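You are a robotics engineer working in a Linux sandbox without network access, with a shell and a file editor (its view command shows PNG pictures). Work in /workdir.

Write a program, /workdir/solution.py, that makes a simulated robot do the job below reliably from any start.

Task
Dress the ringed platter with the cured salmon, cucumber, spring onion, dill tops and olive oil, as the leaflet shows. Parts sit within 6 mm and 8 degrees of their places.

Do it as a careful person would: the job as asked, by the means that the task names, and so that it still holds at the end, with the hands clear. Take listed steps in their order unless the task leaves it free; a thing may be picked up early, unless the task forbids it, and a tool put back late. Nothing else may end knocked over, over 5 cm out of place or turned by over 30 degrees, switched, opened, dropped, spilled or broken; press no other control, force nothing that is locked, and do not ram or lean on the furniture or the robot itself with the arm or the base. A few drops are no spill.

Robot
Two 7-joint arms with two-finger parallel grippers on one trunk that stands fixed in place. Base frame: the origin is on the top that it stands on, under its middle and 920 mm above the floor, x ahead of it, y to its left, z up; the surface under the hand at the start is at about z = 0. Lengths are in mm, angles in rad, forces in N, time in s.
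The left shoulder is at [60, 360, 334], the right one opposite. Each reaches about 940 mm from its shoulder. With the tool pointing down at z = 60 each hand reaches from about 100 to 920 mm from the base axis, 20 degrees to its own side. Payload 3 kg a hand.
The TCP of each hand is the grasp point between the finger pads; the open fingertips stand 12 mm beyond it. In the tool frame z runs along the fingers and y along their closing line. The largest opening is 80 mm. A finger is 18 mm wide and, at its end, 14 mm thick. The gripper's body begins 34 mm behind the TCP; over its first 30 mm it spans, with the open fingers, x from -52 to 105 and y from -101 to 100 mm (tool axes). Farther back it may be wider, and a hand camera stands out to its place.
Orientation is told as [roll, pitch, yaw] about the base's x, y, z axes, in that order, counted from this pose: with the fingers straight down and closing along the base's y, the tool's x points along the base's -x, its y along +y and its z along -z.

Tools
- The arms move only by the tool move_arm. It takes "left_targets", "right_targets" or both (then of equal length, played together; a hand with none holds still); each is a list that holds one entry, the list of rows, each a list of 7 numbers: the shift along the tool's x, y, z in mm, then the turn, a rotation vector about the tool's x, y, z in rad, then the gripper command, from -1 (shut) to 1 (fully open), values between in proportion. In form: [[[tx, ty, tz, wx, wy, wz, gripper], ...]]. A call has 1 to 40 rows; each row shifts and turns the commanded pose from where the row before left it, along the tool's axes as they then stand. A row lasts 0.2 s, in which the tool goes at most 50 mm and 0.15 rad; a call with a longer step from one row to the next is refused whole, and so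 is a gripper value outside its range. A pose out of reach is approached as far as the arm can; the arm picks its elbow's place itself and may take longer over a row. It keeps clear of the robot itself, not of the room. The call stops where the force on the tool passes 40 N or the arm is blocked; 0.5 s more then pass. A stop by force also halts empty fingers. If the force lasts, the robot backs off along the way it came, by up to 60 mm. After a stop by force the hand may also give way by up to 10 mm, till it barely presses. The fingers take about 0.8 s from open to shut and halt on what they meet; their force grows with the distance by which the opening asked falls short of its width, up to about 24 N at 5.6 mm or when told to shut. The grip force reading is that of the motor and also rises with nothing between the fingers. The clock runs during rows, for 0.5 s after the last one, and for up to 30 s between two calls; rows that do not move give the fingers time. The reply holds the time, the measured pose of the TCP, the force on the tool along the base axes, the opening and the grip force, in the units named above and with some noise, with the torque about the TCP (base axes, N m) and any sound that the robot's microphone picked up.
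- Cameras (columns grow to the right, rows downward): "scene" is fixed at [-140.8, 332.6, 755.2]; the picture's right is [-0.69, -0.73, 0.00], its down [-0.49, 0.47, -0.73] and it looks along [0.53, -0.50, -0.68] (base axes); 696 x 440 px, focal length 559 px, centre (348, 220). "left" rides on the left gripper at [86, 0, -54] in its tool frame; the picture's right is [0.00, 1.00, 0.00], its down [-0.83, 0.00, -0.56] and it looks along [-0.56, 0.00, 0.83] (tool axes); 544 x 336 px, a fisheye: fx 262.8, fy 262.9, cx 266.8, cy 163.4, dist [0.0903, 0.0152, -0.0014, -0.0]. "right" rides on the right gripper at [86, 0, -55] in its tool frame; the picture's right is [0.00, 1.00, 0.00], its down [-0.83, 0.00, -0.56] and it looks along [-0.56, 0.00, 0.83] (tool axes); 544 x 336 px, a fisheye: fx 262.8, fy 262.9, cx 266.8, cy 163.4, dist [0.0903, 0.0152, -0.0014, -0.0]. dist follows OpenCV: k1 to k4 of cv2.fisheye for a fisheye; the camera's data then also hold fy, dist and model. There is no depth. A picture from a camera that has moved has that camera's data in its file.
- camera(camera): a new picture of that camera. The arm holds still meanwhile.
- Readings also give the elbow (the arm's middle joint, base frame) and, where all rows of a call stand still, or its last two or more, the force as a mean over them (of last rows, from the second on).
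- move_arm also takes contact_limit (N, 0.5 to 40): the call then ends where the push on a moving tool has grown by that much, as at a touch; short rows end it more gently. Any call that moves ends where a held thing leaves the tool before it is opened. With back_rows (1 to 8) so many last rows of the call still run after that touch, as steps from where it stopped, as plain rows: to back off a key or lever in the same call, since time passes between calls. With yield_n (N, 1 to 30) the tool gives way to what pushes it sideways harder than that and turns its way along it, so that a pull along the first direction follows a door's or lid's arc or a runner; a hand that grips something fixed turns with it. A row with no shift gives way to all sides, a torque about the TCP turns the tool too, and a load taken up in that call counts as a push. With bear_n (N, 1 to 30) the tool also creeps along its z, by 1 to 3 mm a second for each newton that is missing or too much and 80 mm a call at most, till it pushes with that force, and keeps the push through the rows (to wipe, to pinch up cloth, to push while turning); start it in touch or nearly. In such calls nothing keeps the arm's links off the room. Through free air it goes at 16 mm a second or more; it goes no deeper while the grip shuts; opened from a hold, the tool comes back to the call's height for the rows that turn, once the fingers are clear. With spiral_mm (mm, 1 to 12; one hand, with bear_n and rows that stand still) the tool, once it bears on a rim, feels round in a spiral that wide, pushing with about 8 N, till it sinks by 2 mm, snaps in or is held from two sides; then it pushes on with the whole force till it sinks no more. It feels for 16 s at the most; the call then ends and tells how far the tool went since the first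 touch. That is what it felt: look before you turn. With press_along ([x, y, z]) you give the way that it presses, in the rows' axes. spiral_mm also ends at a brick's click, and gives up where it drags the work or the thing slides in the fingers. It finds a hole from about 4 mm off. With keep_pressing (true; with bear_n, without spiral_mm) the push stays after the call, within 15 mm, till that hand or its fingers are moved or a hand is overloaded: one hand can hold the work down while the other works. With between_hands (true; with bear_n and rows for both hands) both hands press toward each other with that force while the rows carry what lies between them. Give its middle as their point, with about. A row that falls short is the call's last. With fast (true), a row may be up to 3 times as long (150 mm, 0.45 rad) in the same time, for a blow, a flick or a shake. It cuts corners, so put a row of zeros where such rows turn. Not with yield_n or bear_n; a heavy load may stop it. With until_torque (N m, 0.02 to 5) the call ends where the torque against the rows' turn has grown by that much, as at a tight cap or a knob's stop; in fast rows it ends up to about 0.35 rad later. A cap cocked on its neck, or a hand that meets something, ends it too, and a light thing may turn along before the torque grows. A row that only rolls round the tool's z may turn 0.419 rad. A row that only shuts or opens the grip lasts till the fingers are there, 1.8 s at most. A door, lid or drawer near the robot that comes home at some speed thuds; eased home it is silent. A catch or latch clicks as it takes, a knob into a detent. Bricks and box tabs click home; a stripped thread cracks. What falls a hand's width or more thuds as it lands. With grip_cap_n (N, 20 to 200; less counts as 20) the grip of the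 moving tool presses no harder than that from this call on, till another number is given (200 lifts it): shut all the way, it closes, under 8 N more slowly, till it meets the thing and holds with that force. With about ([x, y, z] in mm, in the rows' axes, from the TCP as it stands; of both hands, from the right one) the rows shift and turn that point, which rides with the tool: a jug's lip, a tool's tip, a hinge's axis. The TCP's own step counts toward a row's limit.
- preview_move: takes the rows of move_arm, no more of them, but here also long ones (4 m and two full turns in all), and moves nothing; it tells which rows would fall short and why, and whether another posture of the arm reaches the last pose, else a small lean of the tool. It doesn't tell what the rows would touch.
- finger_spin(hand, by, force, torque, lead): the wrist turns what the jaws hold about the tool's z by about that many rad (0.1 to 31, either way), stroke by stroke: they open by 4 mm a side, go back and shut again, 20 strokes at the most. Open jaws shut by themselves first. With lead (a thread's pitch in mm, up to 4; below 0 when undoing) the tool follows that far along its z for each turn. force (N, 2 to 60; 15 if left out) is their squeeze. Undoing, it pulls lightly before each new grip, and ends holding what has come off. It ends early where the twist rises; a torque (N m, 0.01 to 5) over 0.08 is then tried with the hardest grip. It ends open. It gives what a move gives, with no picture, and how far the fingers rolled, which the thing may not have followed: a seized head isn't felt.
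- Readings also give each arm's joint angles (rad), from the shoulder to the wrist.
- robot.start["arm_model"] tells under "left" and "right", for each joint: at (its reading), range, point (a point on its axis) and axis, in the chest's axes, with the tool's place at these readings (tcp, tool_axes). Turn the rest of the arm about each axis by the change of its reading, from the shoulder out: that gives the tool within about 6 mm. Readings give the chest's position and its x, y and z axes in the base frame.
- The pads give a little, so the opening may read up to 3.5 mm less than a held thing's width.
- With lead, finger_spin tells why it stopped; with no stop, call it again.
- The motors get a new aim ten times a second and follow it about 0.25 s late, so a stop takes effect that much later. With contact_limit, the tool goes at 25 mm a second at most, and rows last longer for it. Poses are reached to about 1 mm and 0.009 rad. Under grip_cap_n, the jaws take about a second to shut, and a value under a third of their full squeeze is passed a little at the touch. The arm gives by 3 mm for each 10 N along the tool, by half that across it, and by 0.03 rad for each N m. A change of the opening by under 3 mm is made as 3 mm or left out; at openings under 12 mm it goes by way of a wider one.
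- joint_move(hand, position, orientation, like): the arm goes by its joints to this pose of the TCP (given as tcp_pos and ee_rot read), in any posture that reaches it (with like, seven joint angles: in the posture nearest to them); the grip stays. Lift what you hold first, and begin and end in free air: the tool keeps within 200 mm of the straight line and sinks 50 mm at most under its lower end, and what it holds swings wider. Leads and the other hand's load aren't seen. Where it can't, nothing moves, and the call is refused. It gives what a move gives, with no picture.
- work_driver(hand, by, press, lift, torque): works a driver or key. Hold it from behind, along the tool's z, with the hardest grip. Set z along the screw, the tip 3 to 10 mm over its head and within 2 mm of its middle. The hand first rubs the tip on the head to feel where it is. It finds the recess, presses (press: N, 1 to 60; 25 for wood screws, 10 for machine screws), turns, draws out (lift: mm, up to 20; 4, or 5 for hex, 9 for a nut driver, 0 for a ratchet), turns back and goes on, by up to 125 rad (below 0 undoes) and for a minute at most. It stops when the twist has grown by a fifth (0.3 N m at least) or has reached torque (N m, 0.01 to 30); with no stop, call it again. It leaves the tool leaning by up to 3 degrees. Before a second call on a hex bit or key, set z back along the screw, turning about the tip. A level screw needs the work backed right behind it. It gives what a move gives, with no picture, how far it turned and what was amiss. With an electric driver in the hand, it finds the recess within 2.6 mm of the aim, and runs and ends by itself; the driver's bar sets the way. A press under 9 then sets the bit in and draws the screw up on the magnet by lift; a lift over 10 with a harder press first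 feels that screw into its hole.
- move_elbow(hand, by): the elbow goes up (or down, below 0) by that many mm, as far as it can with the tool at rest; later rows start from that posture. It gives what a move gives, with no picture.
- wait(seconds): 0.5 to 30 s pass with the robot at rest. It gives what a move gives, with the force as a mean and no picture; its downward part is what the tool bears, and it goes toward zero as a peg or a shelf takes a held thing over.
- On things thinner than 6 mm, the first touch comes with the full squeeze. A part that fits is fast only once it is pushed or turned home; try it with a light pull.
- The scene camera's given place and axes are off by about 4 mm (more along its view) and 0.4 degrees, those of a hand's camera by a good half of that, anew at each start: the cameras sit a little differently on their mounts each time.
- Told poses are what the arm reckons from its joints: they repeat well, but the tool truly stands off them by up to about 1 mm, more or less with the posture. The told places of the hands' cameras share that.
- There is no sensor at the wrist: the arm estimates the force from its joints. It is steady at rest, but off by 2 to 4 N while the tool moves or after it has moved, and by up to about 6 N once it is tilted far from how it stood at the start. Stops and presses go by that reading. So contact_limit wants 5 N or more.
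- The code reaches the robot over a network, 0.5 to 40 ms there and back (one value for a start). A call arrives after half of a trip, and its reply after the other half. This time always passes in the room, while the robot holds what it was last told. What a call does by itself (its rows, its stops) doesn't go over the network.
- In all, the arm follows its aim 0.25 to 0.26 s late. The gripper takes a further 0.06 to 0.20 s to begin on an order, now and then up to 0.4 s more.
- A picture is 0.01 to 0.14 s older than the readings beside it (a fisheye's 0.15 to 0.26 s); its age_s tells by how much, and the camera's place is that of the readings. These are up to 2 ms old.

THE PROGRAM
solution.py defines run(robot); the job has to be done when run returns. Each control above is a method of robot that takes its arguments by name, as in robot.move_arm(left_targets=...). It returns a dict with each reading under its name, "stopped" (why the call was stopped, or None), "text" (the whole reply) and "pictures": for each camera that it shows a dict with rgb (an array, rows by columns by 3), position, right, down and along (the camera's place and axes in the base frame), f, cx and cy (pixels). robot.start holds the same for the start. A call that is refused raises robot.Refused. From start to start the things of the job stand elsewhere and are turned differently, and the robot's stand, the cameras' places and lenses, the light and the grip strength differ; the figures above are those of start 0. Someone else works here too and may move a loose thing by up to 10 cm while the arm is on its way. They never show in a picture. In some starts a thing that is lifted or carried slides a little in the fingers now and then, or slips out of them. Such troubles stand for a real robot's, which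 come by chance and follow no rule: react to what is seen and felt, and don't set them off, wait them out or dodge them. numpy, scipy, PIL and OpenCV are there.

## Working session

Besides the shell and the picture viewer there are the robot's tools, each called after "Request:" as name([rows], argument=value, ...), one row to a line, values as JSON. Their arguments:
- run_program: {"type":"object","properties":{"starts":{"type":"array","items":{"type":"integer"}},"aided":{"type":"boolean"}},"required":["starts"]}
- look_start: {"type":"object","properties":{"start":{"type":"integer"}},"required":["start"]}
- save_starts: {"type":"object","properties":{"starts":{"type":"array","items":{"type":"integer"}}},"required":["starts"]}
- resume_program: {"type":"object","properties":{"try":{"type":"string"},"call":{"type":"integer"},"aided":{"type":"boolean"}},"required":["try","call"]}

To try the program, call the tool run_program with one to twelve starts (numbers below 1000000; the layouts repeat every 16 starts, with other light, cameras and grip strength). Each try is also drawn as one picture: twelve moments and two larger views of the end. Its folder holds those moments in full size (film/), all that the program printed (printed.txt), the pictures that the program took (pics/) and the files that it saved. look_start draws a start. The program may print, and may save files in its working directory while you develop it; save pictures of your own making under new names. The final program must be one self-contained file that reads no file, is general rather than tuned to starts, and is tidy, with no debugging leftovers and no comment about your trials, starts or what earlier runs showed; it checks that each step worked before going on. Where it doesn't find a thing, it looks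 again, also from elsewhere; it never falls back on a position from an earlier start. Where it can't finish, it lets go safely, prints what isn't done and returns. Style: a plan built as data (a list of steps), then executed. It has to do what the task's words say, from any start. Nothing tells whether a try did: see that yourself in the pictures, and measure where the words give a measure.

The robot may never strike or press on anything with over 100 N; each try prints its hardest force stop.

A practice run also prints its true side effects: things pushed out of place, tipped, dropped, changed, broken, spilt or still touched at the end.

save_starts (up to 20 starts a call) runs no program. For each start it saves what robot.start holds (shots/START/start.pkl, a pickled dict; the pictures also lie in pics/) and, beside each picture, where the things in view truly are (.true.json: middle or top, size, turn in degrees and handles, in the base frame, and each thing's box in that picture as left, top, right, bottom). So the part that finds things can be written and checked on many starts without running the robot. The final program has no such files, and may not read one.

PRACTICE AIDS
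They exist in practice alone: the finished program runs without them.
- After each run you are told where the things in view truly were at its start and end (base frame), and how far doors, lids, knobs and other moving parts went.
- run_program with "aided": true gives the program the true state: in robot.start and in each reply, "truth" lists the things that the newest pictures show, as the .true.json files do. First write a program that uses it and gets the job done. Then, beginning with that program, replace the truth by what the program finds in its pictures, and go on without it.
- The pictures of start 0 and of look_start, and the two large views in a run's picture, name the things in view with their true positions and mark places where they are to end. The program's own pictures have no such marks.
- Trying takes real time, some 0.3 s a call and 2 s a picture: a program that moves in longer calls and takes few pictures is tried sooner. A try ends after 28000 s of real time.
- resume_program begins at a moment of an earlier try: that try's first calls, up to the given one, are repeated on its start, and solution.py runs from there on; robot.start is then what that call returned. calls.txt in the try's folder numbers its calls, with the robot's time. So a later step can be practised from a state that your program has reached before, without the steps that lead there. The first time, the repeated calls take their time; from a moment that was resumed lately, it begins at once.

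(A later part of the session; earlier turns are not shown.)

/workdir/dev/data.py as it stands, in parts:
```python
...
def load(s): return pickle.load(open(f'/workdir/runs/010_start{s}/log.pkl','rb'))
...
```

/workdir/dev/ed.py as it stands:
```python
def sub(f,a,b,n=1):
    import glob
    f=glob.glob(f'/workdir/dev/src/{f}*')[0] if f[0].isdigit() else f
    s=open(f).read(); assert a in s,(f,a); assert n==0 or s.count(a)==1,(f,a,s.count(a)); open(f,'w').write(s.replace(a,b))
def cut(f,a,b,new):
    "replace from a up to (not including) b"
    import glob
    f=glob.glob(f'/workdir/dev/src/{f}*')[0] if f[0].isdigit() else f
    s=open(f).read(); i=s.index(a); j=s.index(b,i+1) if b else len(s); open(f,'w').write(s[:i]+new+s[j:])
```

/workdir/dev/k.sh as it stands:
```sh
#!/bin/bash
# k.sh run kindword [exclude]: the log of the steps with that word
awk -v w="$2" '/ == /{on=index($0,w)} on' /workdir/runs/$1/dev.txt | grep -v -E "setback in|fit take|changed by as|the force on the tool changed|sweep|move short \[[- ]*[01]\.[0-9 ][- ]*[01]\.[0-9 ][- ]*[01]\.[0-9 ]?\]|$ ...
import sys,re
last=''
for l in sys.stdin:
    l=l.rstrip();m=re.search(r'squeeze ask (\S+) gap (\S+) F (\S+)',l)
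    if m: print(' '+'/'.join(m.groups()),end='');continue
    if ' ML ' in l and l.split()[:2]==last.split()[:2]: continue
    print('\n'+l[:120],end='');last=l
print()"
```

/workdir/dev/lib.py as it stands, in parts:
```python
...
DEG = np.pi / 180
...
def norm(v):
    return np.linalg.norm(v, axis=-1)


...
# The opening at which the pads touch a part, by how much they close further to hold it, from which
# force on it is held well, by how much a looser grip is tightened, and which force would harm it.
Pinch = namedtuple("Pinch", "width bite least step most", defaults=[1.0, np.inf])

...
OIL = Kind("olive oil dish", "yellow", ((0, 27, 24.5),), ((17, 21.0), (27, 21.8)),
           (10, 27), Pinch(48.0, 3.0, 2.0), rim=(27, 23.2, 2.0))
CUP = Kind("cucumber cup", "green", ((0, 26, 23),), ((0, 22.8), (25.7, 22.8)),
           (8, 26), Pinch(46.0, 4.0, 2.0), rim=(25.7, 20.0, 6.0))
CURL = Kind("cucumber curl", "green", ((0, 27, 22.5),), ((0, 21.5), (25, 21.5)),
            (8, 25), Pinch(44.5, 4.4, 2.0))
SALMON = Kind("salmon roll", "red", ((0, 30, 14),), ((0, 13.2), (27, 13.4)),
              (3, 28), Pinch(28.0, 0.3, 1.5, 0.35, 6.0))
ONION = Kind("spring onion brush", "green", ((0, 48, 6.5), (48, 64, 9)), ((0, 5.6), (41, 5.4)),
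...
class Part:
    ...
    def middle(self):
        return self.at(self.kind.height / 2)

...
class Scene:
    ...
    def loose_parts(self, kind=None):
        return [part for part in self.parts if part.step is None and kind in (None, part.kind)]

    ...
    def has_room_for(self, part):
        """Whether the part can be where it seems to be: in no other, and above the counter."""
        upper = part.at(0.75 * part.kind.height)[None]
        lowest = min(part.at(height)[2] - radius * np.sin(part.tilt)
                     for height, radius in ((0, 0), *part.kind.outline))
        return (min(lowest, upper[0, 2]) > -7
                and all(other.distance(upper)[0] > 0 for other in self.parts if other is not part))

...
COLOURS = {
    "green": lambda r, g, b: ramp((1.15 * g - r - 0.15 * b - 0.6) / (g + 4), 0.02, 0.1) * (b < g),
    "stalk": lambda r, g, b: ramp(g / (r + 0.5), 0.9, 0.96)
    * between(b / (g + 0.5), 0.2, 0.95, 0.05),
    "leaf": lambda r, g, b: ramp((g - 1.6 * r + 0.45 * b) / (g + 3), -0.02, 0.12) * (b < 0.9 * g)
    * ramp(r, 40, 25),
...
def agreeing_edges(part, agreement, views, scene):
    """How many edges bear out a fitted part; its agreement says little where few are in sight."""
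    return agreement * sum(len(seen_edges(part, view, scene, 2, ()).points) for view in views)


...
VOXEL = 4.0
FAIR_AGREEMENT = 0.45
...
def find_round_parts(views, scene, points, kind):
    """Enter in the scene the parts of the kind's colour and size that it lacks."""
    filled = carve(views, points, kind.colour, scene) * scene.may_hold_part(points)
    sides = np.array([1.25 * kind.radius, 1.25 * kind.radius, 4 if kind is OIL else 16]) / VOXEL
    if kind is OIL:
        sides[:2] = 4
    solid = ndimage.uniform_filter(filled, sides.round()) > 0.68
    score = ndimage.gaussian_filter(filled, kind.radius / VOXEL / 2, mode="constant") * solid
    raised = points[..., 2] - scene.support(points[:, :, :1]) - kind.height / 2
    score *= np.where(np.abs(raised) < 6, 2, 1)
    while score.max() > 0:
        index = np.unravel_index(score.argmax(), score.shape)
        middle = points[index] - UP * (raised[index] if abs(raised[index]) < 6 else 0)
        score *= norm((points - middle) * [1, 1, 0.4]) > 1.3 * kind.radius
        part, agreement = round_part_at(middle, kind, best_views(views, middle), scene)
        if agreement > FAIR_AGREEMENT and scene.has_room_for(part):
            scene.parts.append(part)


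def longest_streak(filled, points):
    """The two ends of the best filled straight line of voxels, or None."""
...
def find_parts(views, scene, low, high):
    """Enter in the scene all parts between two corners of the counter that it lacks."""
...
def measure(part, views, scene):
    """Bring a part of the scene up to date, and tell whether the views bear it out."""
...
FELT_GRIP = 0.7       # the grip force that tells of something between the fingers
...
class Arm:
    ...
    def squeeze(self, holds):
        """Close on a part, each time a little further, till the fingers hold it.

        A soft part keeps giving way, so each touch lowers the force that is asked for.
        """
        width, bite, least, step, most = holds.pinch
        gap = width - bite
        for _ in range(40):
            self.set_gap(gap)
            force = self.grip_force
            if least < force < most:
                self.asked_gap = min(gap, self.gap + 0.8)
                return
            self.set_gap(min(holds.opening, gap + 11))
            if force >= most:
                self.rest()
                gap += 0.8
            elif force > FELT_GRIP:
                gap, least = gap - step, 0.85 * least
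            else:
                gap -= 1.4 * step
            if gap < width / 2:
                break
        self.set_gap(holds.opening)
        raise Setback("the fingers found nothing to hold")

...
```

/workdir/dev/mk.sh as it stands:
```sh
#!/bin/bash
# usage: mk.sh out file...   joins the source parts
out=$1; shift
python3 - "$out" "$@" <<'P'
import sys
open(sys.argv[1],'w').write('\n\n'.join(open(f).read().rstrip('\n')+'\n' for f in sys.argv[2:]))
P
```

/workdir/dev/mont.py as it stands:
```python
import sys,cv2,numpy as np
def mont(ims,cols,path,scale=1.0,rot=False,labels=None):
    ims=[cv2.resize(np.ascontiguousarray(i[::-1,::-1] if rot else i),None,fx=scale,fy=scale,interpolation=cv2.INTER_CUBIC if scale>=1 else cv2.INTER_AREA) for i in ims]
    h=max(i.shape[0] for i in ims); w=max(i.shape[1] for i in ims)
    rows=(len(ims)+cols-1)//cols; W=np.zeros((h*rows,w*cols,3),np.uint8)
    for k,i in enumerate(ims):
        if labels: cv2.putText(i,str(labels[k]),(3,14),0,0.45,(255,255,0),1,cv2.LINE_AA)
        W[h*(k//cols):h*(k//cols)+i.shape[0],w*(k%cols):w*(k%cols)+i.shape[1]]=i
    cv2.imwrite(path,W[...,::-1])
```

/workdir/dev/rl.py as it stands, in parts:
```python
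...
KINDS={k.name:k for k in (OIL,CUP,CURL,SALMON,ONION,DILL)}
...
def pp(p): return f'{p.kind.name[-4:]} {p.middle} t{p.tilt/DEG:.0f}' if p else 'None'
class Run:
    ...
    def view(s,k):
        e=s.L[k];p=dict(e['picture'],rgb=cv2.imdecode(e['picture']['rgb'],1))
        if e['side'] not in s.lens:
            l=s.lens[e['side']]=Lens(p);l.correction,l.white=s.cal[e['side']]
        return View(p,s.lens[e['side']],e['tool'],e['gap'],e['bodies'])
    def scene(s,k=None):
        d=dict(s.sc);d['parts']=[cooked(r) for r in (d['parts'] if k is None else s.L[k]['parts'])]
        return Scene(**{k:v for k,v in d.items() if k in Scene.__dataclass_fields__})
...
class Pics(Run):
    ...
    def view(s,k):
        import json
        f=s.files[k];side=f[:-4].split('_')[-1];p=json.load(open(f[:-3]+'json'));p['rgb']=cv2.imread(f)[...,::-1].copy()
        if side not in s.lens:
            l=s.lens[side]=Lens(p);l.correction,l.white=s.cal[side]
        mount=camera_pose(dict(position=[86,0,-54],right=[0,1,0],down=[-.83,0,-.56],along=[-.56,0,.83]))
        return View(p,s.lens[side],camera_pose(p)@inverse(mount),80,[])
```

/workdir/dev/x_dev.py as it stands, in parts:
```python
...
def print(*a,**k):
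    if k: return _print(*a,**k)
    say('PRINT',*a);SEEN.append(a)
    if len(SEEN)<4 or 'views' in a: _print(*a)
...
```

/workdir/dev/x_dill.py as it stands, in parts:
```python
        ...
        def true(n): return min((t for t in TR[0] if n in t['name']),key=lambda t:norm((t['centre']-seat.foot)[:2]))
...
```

```bash
cd /workdir/dev; export OMP_NUM_THREADS=1; grep -n "flank\|from afar" src/*; cat > e.py <<'E'
from ed import *
sub('30','''# force on it is held well, by how much a looser grip is tightened, and which force would harm it.
Pinch = namedtuple("Pinch", "width bite least step most", defaults=[1.0, np.inf])''',
'''# force on it is held well, by how much a looser grip is tightened, which force would harm it, and
# by how much it is narrower once it is dented.
Pinch = namedtuple("Pinch", "width bite least step most dent", defaults=[1.0, np.inf, np.inf])''')
sub('30','Pinch(28.0, 0.3, 1.5, 0.35, 6.0)','Pinch(28.0, 0.3, 1.5, 0.35, 6.0, 1.7)')
sub('60','''        A soft part keeps giving way, so each touch lowers the force that is asked for.
        """
        width, bite, least, step, most = holds.pinch
        gap = width - bite
        for _ in range(40):
''','''        A soft part keeps giving way, so each touch lowers the force that is asked for.
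        Once it is dented, the lightest touch has to do.
        """
        width, bite, least, step, most, dent = holds.pinch
        gap = width - bite
        for _ in range(40):
            if gap < width - dent:
                least, step = FELT_GRIP, holds.pinch.step / 2
''')
E
python3 e.py; ./mk.sh lib.py src/*.py; ls /tmp/*.pkl | head -3; for s in 262 267; do cat ../runs/069_start$s/printed.txt; ./k.sh 069_start$s salmon | grep "fit grip" | sed 's/.*t0//'; done
cat > t148.py <<'E'
"first sweep replayed: counts by kind"
from rl import *
import sys,collections
for d in sorted(glob.glob(f'/workdir/runs/{sys.argv[1]}_*')):
    try: R=Run(d.split('/')[-1])
    except Exception as e: print(d,e);continue
    k0=next(k for k,e in enumerate(R.L) if e['step'] is not None)
    sc=R.scene(k0);old=sc.parts;sc.parts=[];m=sc.platter[:3,3]
    vs=[R.view(k) for k in range(k0) if 'sweep' in R.L[k]['tag']]+[R.view(k) for k in range(k0) if 'survey' in R.L[k]['tag'] and 'calibrate' not in R.L[k]['tag']]
    points=np.stack(np.mgrid[90:760:VOXEL,m[1]-370:m[1]+440:VOXEL,2:96:VOXEL],-1);sc.parts=[p for p in old if p.kind in (CUP,CURL)]
    find_round_parts(vs,sc,points,SALMON);[measure(p,vs,sc) for p in sc.loose_parts(SALMON)]
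    O=[p for p in old if p.kind is SALMON]
    print(d[-3:],len(O),[(round(min(norm(p.middle-o.middle) for o in O),1).item(),round(p.tilt/DEG),round(min(O,key=lambda o:norm(p.middle-o.middle)).tilt/DEG)) for p in sc.loose_parts(SALMON)],flush=True)
E
(python3 t148.py 072 > /tmp/a.txt 2>&1 &  python3 t148.py 068 > /tmp/b.txt 2>&1; wait); cat /tmp/a.txt /tmp/b.txt
```

```text
src/40_view.py:52:    "flank": lambda r, g, b: ramp((r - 1.1 * g) / (r + 5), 0, 0.35),
src/52_fit.py:51:    else:  # a roll's flanks mirror a pale board
src/52_fit.py:52:        colour = "flank" if part.kind is SALMON else part.kind.colour
src/80_lookout.py:164:        for other in scene.loose_parts():  # from afar, one part can pass for several
/tmp/H.pkl
/tmp/R2.pkl
/tmp/heldidx.pkl
the cucumber cup on ring 1: the right arm refused a move: it found no way there; nothing moved
the cucumber cup on ring 5: the right arm refused a move: it found no way there; nothing moved
the cucumber curl on ring 2: it has slipped out of the fingers
304 views 2242 s
 27.7/27.7/0.0 27.2/27.1/0.9 26.9/26.0/2.8
 27.7/26.2/2.2
 27.7/27.7/0.8 27.3/26.0/2.8
the cucumber cup on ring 3: the cucumber cup is not where it was
230 views 1699 s
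 27.7/27.8/0.8 27.3/25.8/2.7
 27.7/28.8/0.0 27.2/26.9/1.4 26.9/27.4/1.6
v122 fit grip moved [0.1 -0.7 0. ] 0 deg a0.76 roll [350. -542.9 13.2] t90 27.7/28.1/3.2
 27.7/28.1/0.1 27.2/27.6/2.2
268 3 [(0.0, 0, 0), (0.2, 0, 0), (0.1, 0, 0)]
269 3 [(0.0, 0, 0), (0.0, 0, 0), (0.1, 0, 0)]
270 3 [(0.2, 0, 0), (0.2, 0, 0), (0.0, 0, 0)]
271 3 [(0.1, 0, 0), (0.0, 0, 0), (0.0, 0, 0), (2.0, 0, 0)]
272 3 [(0.0, 0, 0), (0.2, 90, 90), (0.2, 0, 0), (18.9, 10, 0)]
273 3 [(0.1, 0, 0), (0.2, 0, 0), (0.3, 0, 0), (1.8, 0, 0)]
274 3 [(0.1, 90, 90), (0.0, 0, 0), (0.1, 0, 0)]
275 3 [(0.0, 0, 0), (0.2, 0, 0), (0.0, 0, 0)]
276 3 [(0.0, 0, 0), (0.1, 0, 0), (0.2, 0, 0), (21.0, 20, 0)]
277 3 [(0.4, 0, 0), (0.2, 0, 0), (0.0, 0, 0)]
278 3 [(0.1, 0, 0), (0.0, 0, 0), (0.1, 0, 0)]
279 3 [(0.0, 90, 90), (0.0, 0, 0), (0.0, 0, 0)]
209 3 [(0.2, 0, 0), (0.2, 0, 0), (0.1, 0, 0)]
213 3 [(0.1, 0, 0), (0.1, 0, 0), (0.1, 0, 0)]
224 3 [(0.0, 0, 0), (0.2, 90, 90), (0.1, 0, 0)]
228 3 [(0.0, 0, 0), (0.0, 0, 0), (0.1, 0, 0)]
230 3 [(0.1, 0, 0), (0.0, 0, 0), (0.2, 0, 0)]
233 4 [(0.1, 0, 0), (1.1, 76, 69), (0.1, 0, 0)]
244 3 [(0.0, 0, 0), (0.0, 0, 0), (0.6, 0, 0), (11.6, 24, 0)]
246 3 [(0.0, 0, 0), (0.1, 0, 0), (0.2, 0, 0)]
247 3 [(0.1, 90, 90), (0.1, 0, 0), (13.7, 0, 12), (9.7, 4, 12)]
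249 3 [(0.0, 0, 0), (0.4, 75, 74), (0.1, 0, 0)]
251 3 [(0.0, 0, 0), (2.4, 90, 90), (0.1, 0, 0)]
255 3 [(0.1, 0, 0), (0.0, 0, 0), (0.1, 0, 0)]
```

```bash
cd /workdir/dev; export OMP_NUM_THREADS=1; cat > t148.py <<'E'
"first sweep replayed: counts by kind"
from rl import *
import sys,collections
fl=COLOURS['flank']
for d in sorted(sum((glob.glob(f'/workdir/runs/{a}_*') for a in sys.argv[1:]),[])):
    try: R=Run(d.split('/')[-1])
    except Exception as e: print(d,e);continue
    k0=next(k for k,e in enumerate(R.L) if e['step'] is not None)
    sc=R.scene(k0);old=sc.parts;sc.parts=[];m=sc.platter[:3,3]
    vs=[R.view(k) for k in range(k0) if 'sweep' in R.L[k]['tag']]+[R.view(k) for k in range(k0) if 'sweep' not in R.L[k]['tag'] and 'views_down' in R.L[k]['tag']]
    points=np.stack(np.mgrid[90:760:VOXEL,m[1]-370:m[1]+440:VOXEL,2:96:VOXEL],-1);out=[]
    for f in (COLOURS['red'],fl):
        COLOURS['flank']=f;[v.masks.pop('flank',0) for v in vs]
        sc.parts=[p for p in old if p.kind in (CUP,CURL)]
        find_round_parts(vs,sc,points,SALMON);[measure(p,vs,sc) for p in sc.loose_parts(SALMON)]
        [sc.parts.remove(p) for p in sc.loose_parts(SALMON)[::-1] if not sc.has_room_for(p)]
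        O=[p for p in old if p.kind is SALMON]
        out.append([(round(min(norm(p.middle-o.middle) for o in O),1).item(),round(p.tilt/DEG)) for p in sc.loose_parts(SALMON)])
    if {len(O),*map(len,out)}!={3} or max(o[0] for o in out[1])>3: print('\n',d[-3:],len(vs),len(O),*out,flush=True)
    else: print('.',end='')
E
(python3 t148.py 072 067 > /tmp/a.txt 2>&1 &  python3 t148.py 068 069 > /tmp/b.txt 2>&1; wait); cat /tmp/a.txt /tmp/b.txt
```

```text
...
 247 14 3 [(0.0, 90), (0.0, 0), (0.0, 13)] [(0.1, 90), (0.1, 0), (5.1, 5)]
.
 249 14 3 [(0.0, 0), (0.0, 74), (10.2, 0)] [(0.0, 0), (1.2, 90), (10.2, 0)]
..........
 272 14 3 [(0.0, 0), (0.0, 90), (0.0, 0)] [(0.0, 0), (0.2, 90), (18.9, 10)]
...
 276 14 3 [(0.0, 0), (0.0, 0), (0.0, 0)] [(0.0, 0), (0.1, 0), (21.0, 20)]
.....
 224 14 3 [(0.0, 0), (1.1, 90), (0.0, 0), (32.6, 75)] [(0.0, 0), (0.2, 90), (0.1, 0)]
..
 233 14 4 [(0.0, 0), (1.7, 74), (0.0, 0)] [(0.1, 0), (1.1, 76), (0.1, 0)]

 244 14 3 [(0.0, 0), (0.0, 0), (0.0, 0)] [(0.0, 0), (0.0, 0), (11.6, 24)]
.
 247 14 3 [(0.0, 90), (0.0, 0), (0.0, 12)] [(0.1, 90), (0.1, 0), (13.7, 0)]
......
 259 14 3 [(0.0, 0), (0.0, 0), (0.0, 41)] [(11.2, 0), (0.2, 0), (9.8, 38)]

 260 14 4 [(4.2, 3), (0.0, 0), (0.0, 0)] [(0.7, 0), (0.0, 0), (0.1, 0)]
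.......
```

```bash
cd /workdir/dev; export OMP_NUM_THREADS=1; cat > t149.py <<'E'
from rl import *
f=lib.fit;fl=COLOURS['flank']
def ft(g,v,s,d,b=()):
    r=f(g,v,s,d,b)
    if norm(g.middle[:2]-P[:2])<30 and g.tilt<.8: print('  fit',pp(g),'->',pp(r[0]),round(r[1],2),len(v))
    return r
lib.fit=ft;T=[]
for name,P in (('072_start272',(254,-463,23)),('072_start276',(172,-257,15)),('072_start276',(184,-403,15))):
    R=Run(name);P=np.array(P,float)
    k0=next(k for k,e in enumerate(R.L) if e['step'] is not None)
    sc=R.scene(k0);old=sc.parts;m=sc.platter[:3,3]
    vs=[R.view(k) for k in range(k0) if 'sweep' in R.L[k]['tag']]+[R.view(k) for k in range(k0) if 'sweep' not in R.L[k]['tag'] and 'views_down' in R.L[k]['tag']]
    points=np.stack(np.mgrid[90:760:VOXEL,m[1]-370:m[1]+440:VOXEL,2:96:VOXEL],-1)
    for c in (COLOURS['red'],fl):
        print(name,P);COLOURS['flank']=c;[v.masks.pop('flank',0) for v in vs]
        sc.parts=[p for p in old if p.kind in (CUP,CURL)]
        find_round_parts(vs,sc,points,SALMON);[measure(p,vs,sc) for p in sc.loose_parts(SALMON)]
E
python3 t149.py
```

```text
072_start272 [ 254. -463.   23.]
  fit roll [ 254.  -461.6   23. ] t0 -> roll [ 254.8 -462.5   22.8] t2 0.9 5
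  fit roll [ 270.  -457.6   46. ] t0 -> roll [ 270.  -457.6   46. ] t0 0.0 5
  fit roll [ 254.8 -462.5   22.8] t2 -> roll [ 254.8 -462.5   22.9] t2 0.9 5
  fit roll [ 254.8 -462.5   23. ] t0 -> roll [ 254.8 -462.5   23. ] t0 0.89 5
072_start272 [ 254. -463.   23.]
  fit roll [ 254.  -461.6   23. ] t0 -> roll [ 254.7 -462.5   23. ] t1 0.93 5
  fit roll [ 270.  -457.6   46. ] t0 -> roll [ 258.6 -468.1   40.7] t10 0.61 5
  fit roll [ 254.7 -462.5   23. ] t1 -> roll [ 255.  -462.4   23.3] t2 0.97 5
  fit roll [ 255.  -462.4   23. ] t0 -> roll [ 254.9 -462.4   23. ] t0 0.96 5
  fit roll [ 258.6 -468.1   40.7] t10 -> roll [ 258.6 -468.1   40.7] t10 0.0 5
072_start276 [ 172. -257.   15.]
  fit roll [ 174.  -257.9   15. ] t0 -> roll [ 172.7 -257.4   15.8] t0 0.89 5
  fit roll [ 154.  -253.9   15. ] t0 -> roll [ 154.  -253.9   15. ] t0 0.0 5
  fit roll [ 190.  -253.9   38. ] t0 -> roll [ 174.4 -256.7   18.1] t12 0.64 5
  fit roll [ 172.7 -257.4   15.8] t0 -> roll [ 172.7 -257.4   15.8] t1 0.89 5
  fit roll [ 172.7 -257.4   15. ] t0 -> roll [ 172.4 -257.4   15. ] t0 0.88 5
072_start276 [ 172. -257.   15.]
  fit roll [ 174.  -257.9   15. ] t0 -> roll [ 172.7 -257.3   16. ] t1 0.92 5
  fit roll [ 154.  -253.9   15. ] t0 -> roll [ 154.  -253.9   15. ] t0 0.0 5
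  fit roll [ 190.  -253.9   38. ] t0 -> roll [ 177.1 -261.2   35.1] t20 0.52 5
  fit roll [ 172.7 -257.3   16. ] t1 -> roll [ 172.5 -257.1   15.1] t1 0.93 5
  fit roll [ 172.5 -257.1   15. ] t0 -> roll [ 172.4 -257.2   15. ] t0 0.93 5
  fit roll [ 177.1 -261.2   35.1] t20 -> roll [ 177.1 -261.2   35.1] t20 0.0 5
072_start276 [ 184. -403.   15.]
  fit roll [ 182.  -401.9   15. ] t0 -> roll [ 182.8 -402.7   15.8] t1 0.82 5
  fit roll [ 166.  -413.9   15. ] t0 -> roll [ 183.1 -401.    16.6] t16 0.79 5
  fit roll [ 198.  -389.9   15. ] t0 -> roll [ 185.6 -400.8   12.4] t28 0.72 5
  fit roll [ 198.  -405.9   38. ] t0 -> roll [ 198.  -405.9   38. ] t0 0.0 5
  fit roll [ 210.  -389.9   50. ] t0 -> roll [ 210.  -389.9   50. ] t0 0.0 5
  fit roll [ 166.  -393.9    6. ] t0 -> roll [ 166.  -393.9    6. ] t0 0.0 5
  fit roll [ 182.8 -402.7   15.8] t1 -> roll [ 182.8 -402.7   15.9] t2 0.81 5
  fit roll [ 182.8 -402.7   15. ] t0 -> roll [ 182.5 -402.8   15. ] t0 0.81 5
072_start276 [ 184. -403.   15.]
  fit roll [ 182.  -401.9   15. ] t0 -> roll [ 182.8 -402.7   15.8] t1 0.81 5
  fit roll [ 166.  -413.9   15. ] t0 -> roll [ 166.  -413.9   15. ] t0 0.0 5
  fit roll [ 198.  -389.9   15. ] t0 -> roll [ 185.6 -400.8   12.3] t27 0.7 5
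  fit roll [ 198.  -405.9   38. ] t0 -> roll [ 185.  -401.6   18.3] t4 0.71 5
  fit roll [ 210.  -389.9   50. ] t0 -> roll [ 210.  -389.9   50. ] t0 0.0 5
  fit roll [ 166.  -393.9    6. ] t0 -> roll [ 181.9 -403.9    6.2] t14 0.83 5
  fit roll [ 182.8 -402.7   15.8] t1 -> roll [ 182.8 -402.7   15.9] t1 0.81 5
  fit roll [ 182.8 -402.7   15. ] t0 -> roll [ 182.5 -402.8   15. ] t0 0.8 5
```

```bash
cd /workdir/dev; export OMP_NUM_THREADS=1; cat > t150.py <<'E'
"first sweep replayed: agreeing edges of the round parts that are entered"
from rl import *
import sys
rp=lib.round_part_at;C=[]
def rpa(middle,kind,views,scene):
    p,a=rp(middle,kind,views,scene)
    if a>FAIR_AGREEMENT and scene.has_room_for(p): C.append((p.kind.name[-4:],p.middle.round().astype(int).tolist(),round(p.tilt/DEG),round(float(a),2),int(agreeing_edges(p,a,views,scene))))
    return p,a
lib.round_part_at=rpa
for d in sorted(sum((glob.glob(f'/workdir/runs/{a}_*') for a in sys.argv[1:]),[])):
    R=Run(d.split('/')[-1])
    k0=next(k for k,e in enumerate(R.L) if e['step'] is not None)
    sc=R.scene(k0);old=sc.parts;sc.parts=[];m=sc.platter[:3,3];C.clear()
    vs=[R.view(k) for k in range(k0) if 'sweep' in R.L[k]['tag']]+[R.view(k) for k in range(k0) if 'sweep' not in R.L[k]['tag'] and 'views_down' in R.L[k]['tag']]
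    points=np.stack(np.mgrid[90:760:VOXEL,m[1]-370:m[1]+440:VOXEL,2:96:VOXEL],-1);out=[]
    for kind in (CURL,SALMON,OIL): find_round_parts(vs,sc,points,kind)
    print(d[-3:],len(C),*[c for c in C if c[4]<75 or c[1][2]>32],flush=True)
E
(python3 t150.py 072 067 > /tmp/a.txt 2>&1 &  python3 t150.py 068 069 > /tmp/b.txt 2>&1; wait); cat /tmp/a.txt /tmp/b.txt | grep -v " 10$"
```

```text
244 13 ('curl', [184, 3, 34], 48, 0.48, 86)
245 11 ('curl', [193, 126, 36], 27, 0.51, 117)
246 11
247 12
248 12 ('curl', [208, 73, 36], 73, 0.5, 120)
249 12
250 11
252 12 ('curl', [198, 111, 37], 46, 0.51, 107)
253 13 ('curl', [213, 156, 33], 15, 0.63, 163)
254 11
255 12 ('curl', [190, 45, 39], 61, 0.5, 120)
268 11 (' cup', [286, 145, 40], 43, 0.56, 167)
269 12 ('curl', [213, 157, 34], 67, 0.47, 73) ('curl', [216, 94, 34], 25, 0.47, 102)
270 11
271 12 ('curl', [190, 45, 35], 36, 0.72, 147) ('roll', [487, -281, 34], 10, 0.5, 140)
272 13 ('curl', [213, 59, 35], 64, 0.48, 90) ('roll', [259, -468, 41], 10, 0.61, 152)
273 12 ('roll', [240, -323, 39], 8, 0.64, 116)
274 12
276 13 ('curl', [187, 7, 48], 35, 0.69, 198) ('roll', [177, -261, 35], 20, 0.52, 147)
277 11
279 12 ('curl', [189, -86, 37], 45, 0.69, 210)
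213 11
224 11 ('curl', [213, 59, 35], 60, 0.47, 87)
228 13 ('curl', [188, 0, 35], 31, 0.59, 133) ('curl', [217, 95, 33], 29, 0.49, 92)
230 11
233 12
244 14 ('curl', [187, 4, 39], 34, 0.7, 195)
246 11
247 12
249 11
255 11 ('curl', [214, 154, 34], 66, 0.56, 135)
256 12 ('curl', [214, 59, 35], 65, 0.51, 94)
257 11
258 11 ('curl', [211, 81, 34], 49, 0.52, 99)
259 12 ('roll', [316, -369, 33], 38, 0.47, 104)
260 11 ('curl', [214, 157, 37], 26, 0.54, 149)
261 11 ('curl', [195, 127, 34], 46, 0.56, 111)
262 11
263 13 ('roll', [501, -217, 33], 10, 0.45, 130)
264 11 ('curl', [206, 74, 34], 69, 0.53, 116)
266 11
```

```bash
cd /workdir/dev; export OMP_NUM_THREADS=1; cat > e.py <<'E'
from ed import *
sub('54','''        if agreement > FAIR_AGREEMENT and scene.has_room_for(part):
            scene.parts.append(part)


def longest''','''        known = any(norm((other.middle - part.middle)[:2]) < kind.radius for other in scene.parts
                    if other.kind.colour == kind.colour and not other.kind.slender)
        if agreement > FAIR_AGREEMENT and not known and scene.has_room_for(part):
            scene.parts.append(part)


def longest''')
E
python3 e.py; ./mk.sh lib.py src/*.py; ls ../shots | head -50 | tr '\n' ' '; ls ../shots/4 ../shots/4/pics
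cat > t151.py <<'E'
"first sweep replayed and compared with the truth of the layout"
from rl import *
import sys,json
def truth(n):
    T={}
    for f in glob.glob(f'/workdir/shots/{n%16}/**/*.true.json',recursive=True):
        j=json.load(open(f));j=j if isinstance(j,list) else next(v for v in j.values() if isinstance(v,list))
        for t in j:
            c=t.get('centre') or t.get('middle')
            if c and t['name'][-4:] in [k[-4:] for k in KINDS]: T[tuple(np.round(c))]=(t['name'][-4:],np.array(c,float))
    return list(T.values())
def diff(parts,T):
    miss=[f'{n}{c.round().astype(int).tolist()}' for n,c in T if not any(p.kind.name[-4:]==n and norm(p.middle-c)<9 for p in parts)]
    extra=[f'{p.kind.name[-4:]}{p.middle.round().astype(int).tolist()}' for p in parts if p.kind is not OIL and not any(p.kind.name[-4:]==n and norm(p.middle-c)<9 for n,c in T)]
    return miss,extra
for d in sorted(sum((glob.glob(f'/workdir/runs/{a}_*') for a in sys.argv[1:]),[])):
    R=Run(d.split('/')[-1]);T=truth(int(d[-3:]))
    k0=next(k for k,e in enumerate(R.L) if e['step'] is not None)
    sc=R.scene(k0);old=sc.parts;sc.parts=[];m=sc.platter[:3,3]
    vs=[R.view(k) for k in range(k0) if 'sweep' in R.L[k]['tag']]+[R.view(k) for k in range(k0) if 'sweep' not in R.L[k]['tag'] and 'views_down' in R.L[k]['tag']]
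    find_parts(vs,sc,(90,m[1]-370),(760,m[1]+440));a,b=diff(old,T),diff(sc.parts,T)
    print(d[-3:],'old',len(a[0]),len(a[1]),'oil',len(sc.loose_parts(OIL)),'miss',*b[0],'extra',*b[1],flush=True)
E
(python3 t151.py 072 067 > /tmp/a.txt 2>&1 &  python3 t151.py 068 069 > /tmp/b.txt 2>&1; wait); cat /tmp/a.txt /tmp/b.txt | grep -v "old 0 0 oil 1 miss extra$" | sed 's/, /,/g'
```

```text
0 1 10 11 12 13 14 15 2 3 4 5 6 7 8 9 ../shots/4:
pics
start.pkl

../shots/4/pics:
000_left.json
000_left.png
000_left.true.json
000_right.json
000_right.png
000_right.true.json
000_scene.json
000_scene.png
000_scene.true.json
245 old 1 1 oil 1 miss extra
247 old 5 4 oil 1 miss  top[506,168,41] rush[506,139,37] rush[503,76,37] rush[499,12,37] extra rush[506,140,55] rush[499,12,57] rush[503,75,58]
249 old 1 1 oil 1 miss extra
250 old 1 2 oil 1 miss curl[271,55,22] extra  cup[167,8,19]  cup[185,-146,13]  cup[273,54,22]
253 old 0 1 oil 1 miss extra roll[184,-313,23]
269 old 0 1 oil 1 miss extra roll[183,-314,23]
272 old 1 1 oil 1 miss extra
274 old 1 1 oil 1 miss curl[273,81,22] extra  cup[273,81,20]
276 old 1 1 oil 1 miss extra
279 old 1 1 oil 1 miss extra
209 old 1 1 oil 1 miss extra
213 old 3 3 oil 1 miss extra
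228 old 1 1 oil 1 miss extra
233 old 0 1 oil 1 miss extra
244 old 1 1 oil 1 miss extra
246 old 1 0 oil 1 miss extra
247 old 1 1 oil 1 miss extra
249 old 1 1 oil 1 miss extra
251 old 1 0 oil 1 miss extra
256 old 1 1 oil 1 miss extra
258 old 1 0 oil 1 miss extra
259 old 1 1 oil 1 miss extra
260 old 0 1 oil 1 miss extra
261 old 1 0 oil 1 miss curl[273,31,22] extra  cup[273,30,21]
265 old 1 1 oil 1 miss extra
266 old 0 2 oil 1 miss extra  cup[166,7,19]  cup[184,-147,13]
```

```bash
cd /workdir/dev; export OMP_NUM_THREADS=1; ./mk.sh ../solution.py src/*.py x_dev.py; awk 'length>100' src/*.py; python3 sim.py 22 2>&1 | tail -3 | cut -c1-200
```

```text
the dill top on ring 5: it did not sit well in the fingers()
355/60/70 355/60/110 298/60/60 355/60/100 298/60/120 298/60/60 298/60/120 269/60/78 326/60/50 298/60/50 298/60/120 355/60/60 298/60/120
5s9 2s12 5s11 3s11 2s9 2s9 3s9 14s10 9s10 4s9 2s9 7s11 2s10 8s22 2s13 3s17 3s16 2s13 2s13 way 270
```

Request:
run_program(starts=[292,293,294,295,296,297,298,299,300,301,302,303])

```text
start 292: the simulator could not run this start; take another

start 293: the simulator could not run this start; take another

start 294: the simulator could not run this start; take another

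start 295: the simulator could not run this start; take another

start 296: the simulator could not run this start; take another

start 297: the simulator could not run this start; take another

start 298: the simulator could not run this start; take another

start 299: the simulator could not run this start; take another

start 300: the simulator could not run this start; take another

start 301: the simulator could not run this start; take another

start 302: the simulator could not run this start; take another

start 303: the simulator could not run this start; take another
```

```bash
ls /workdir/runs | tail -3; ls -la /workdir/runs/08[2-9]* 2>/dev/null | head
```

```text
081_start276
081_start278
081_start288
```

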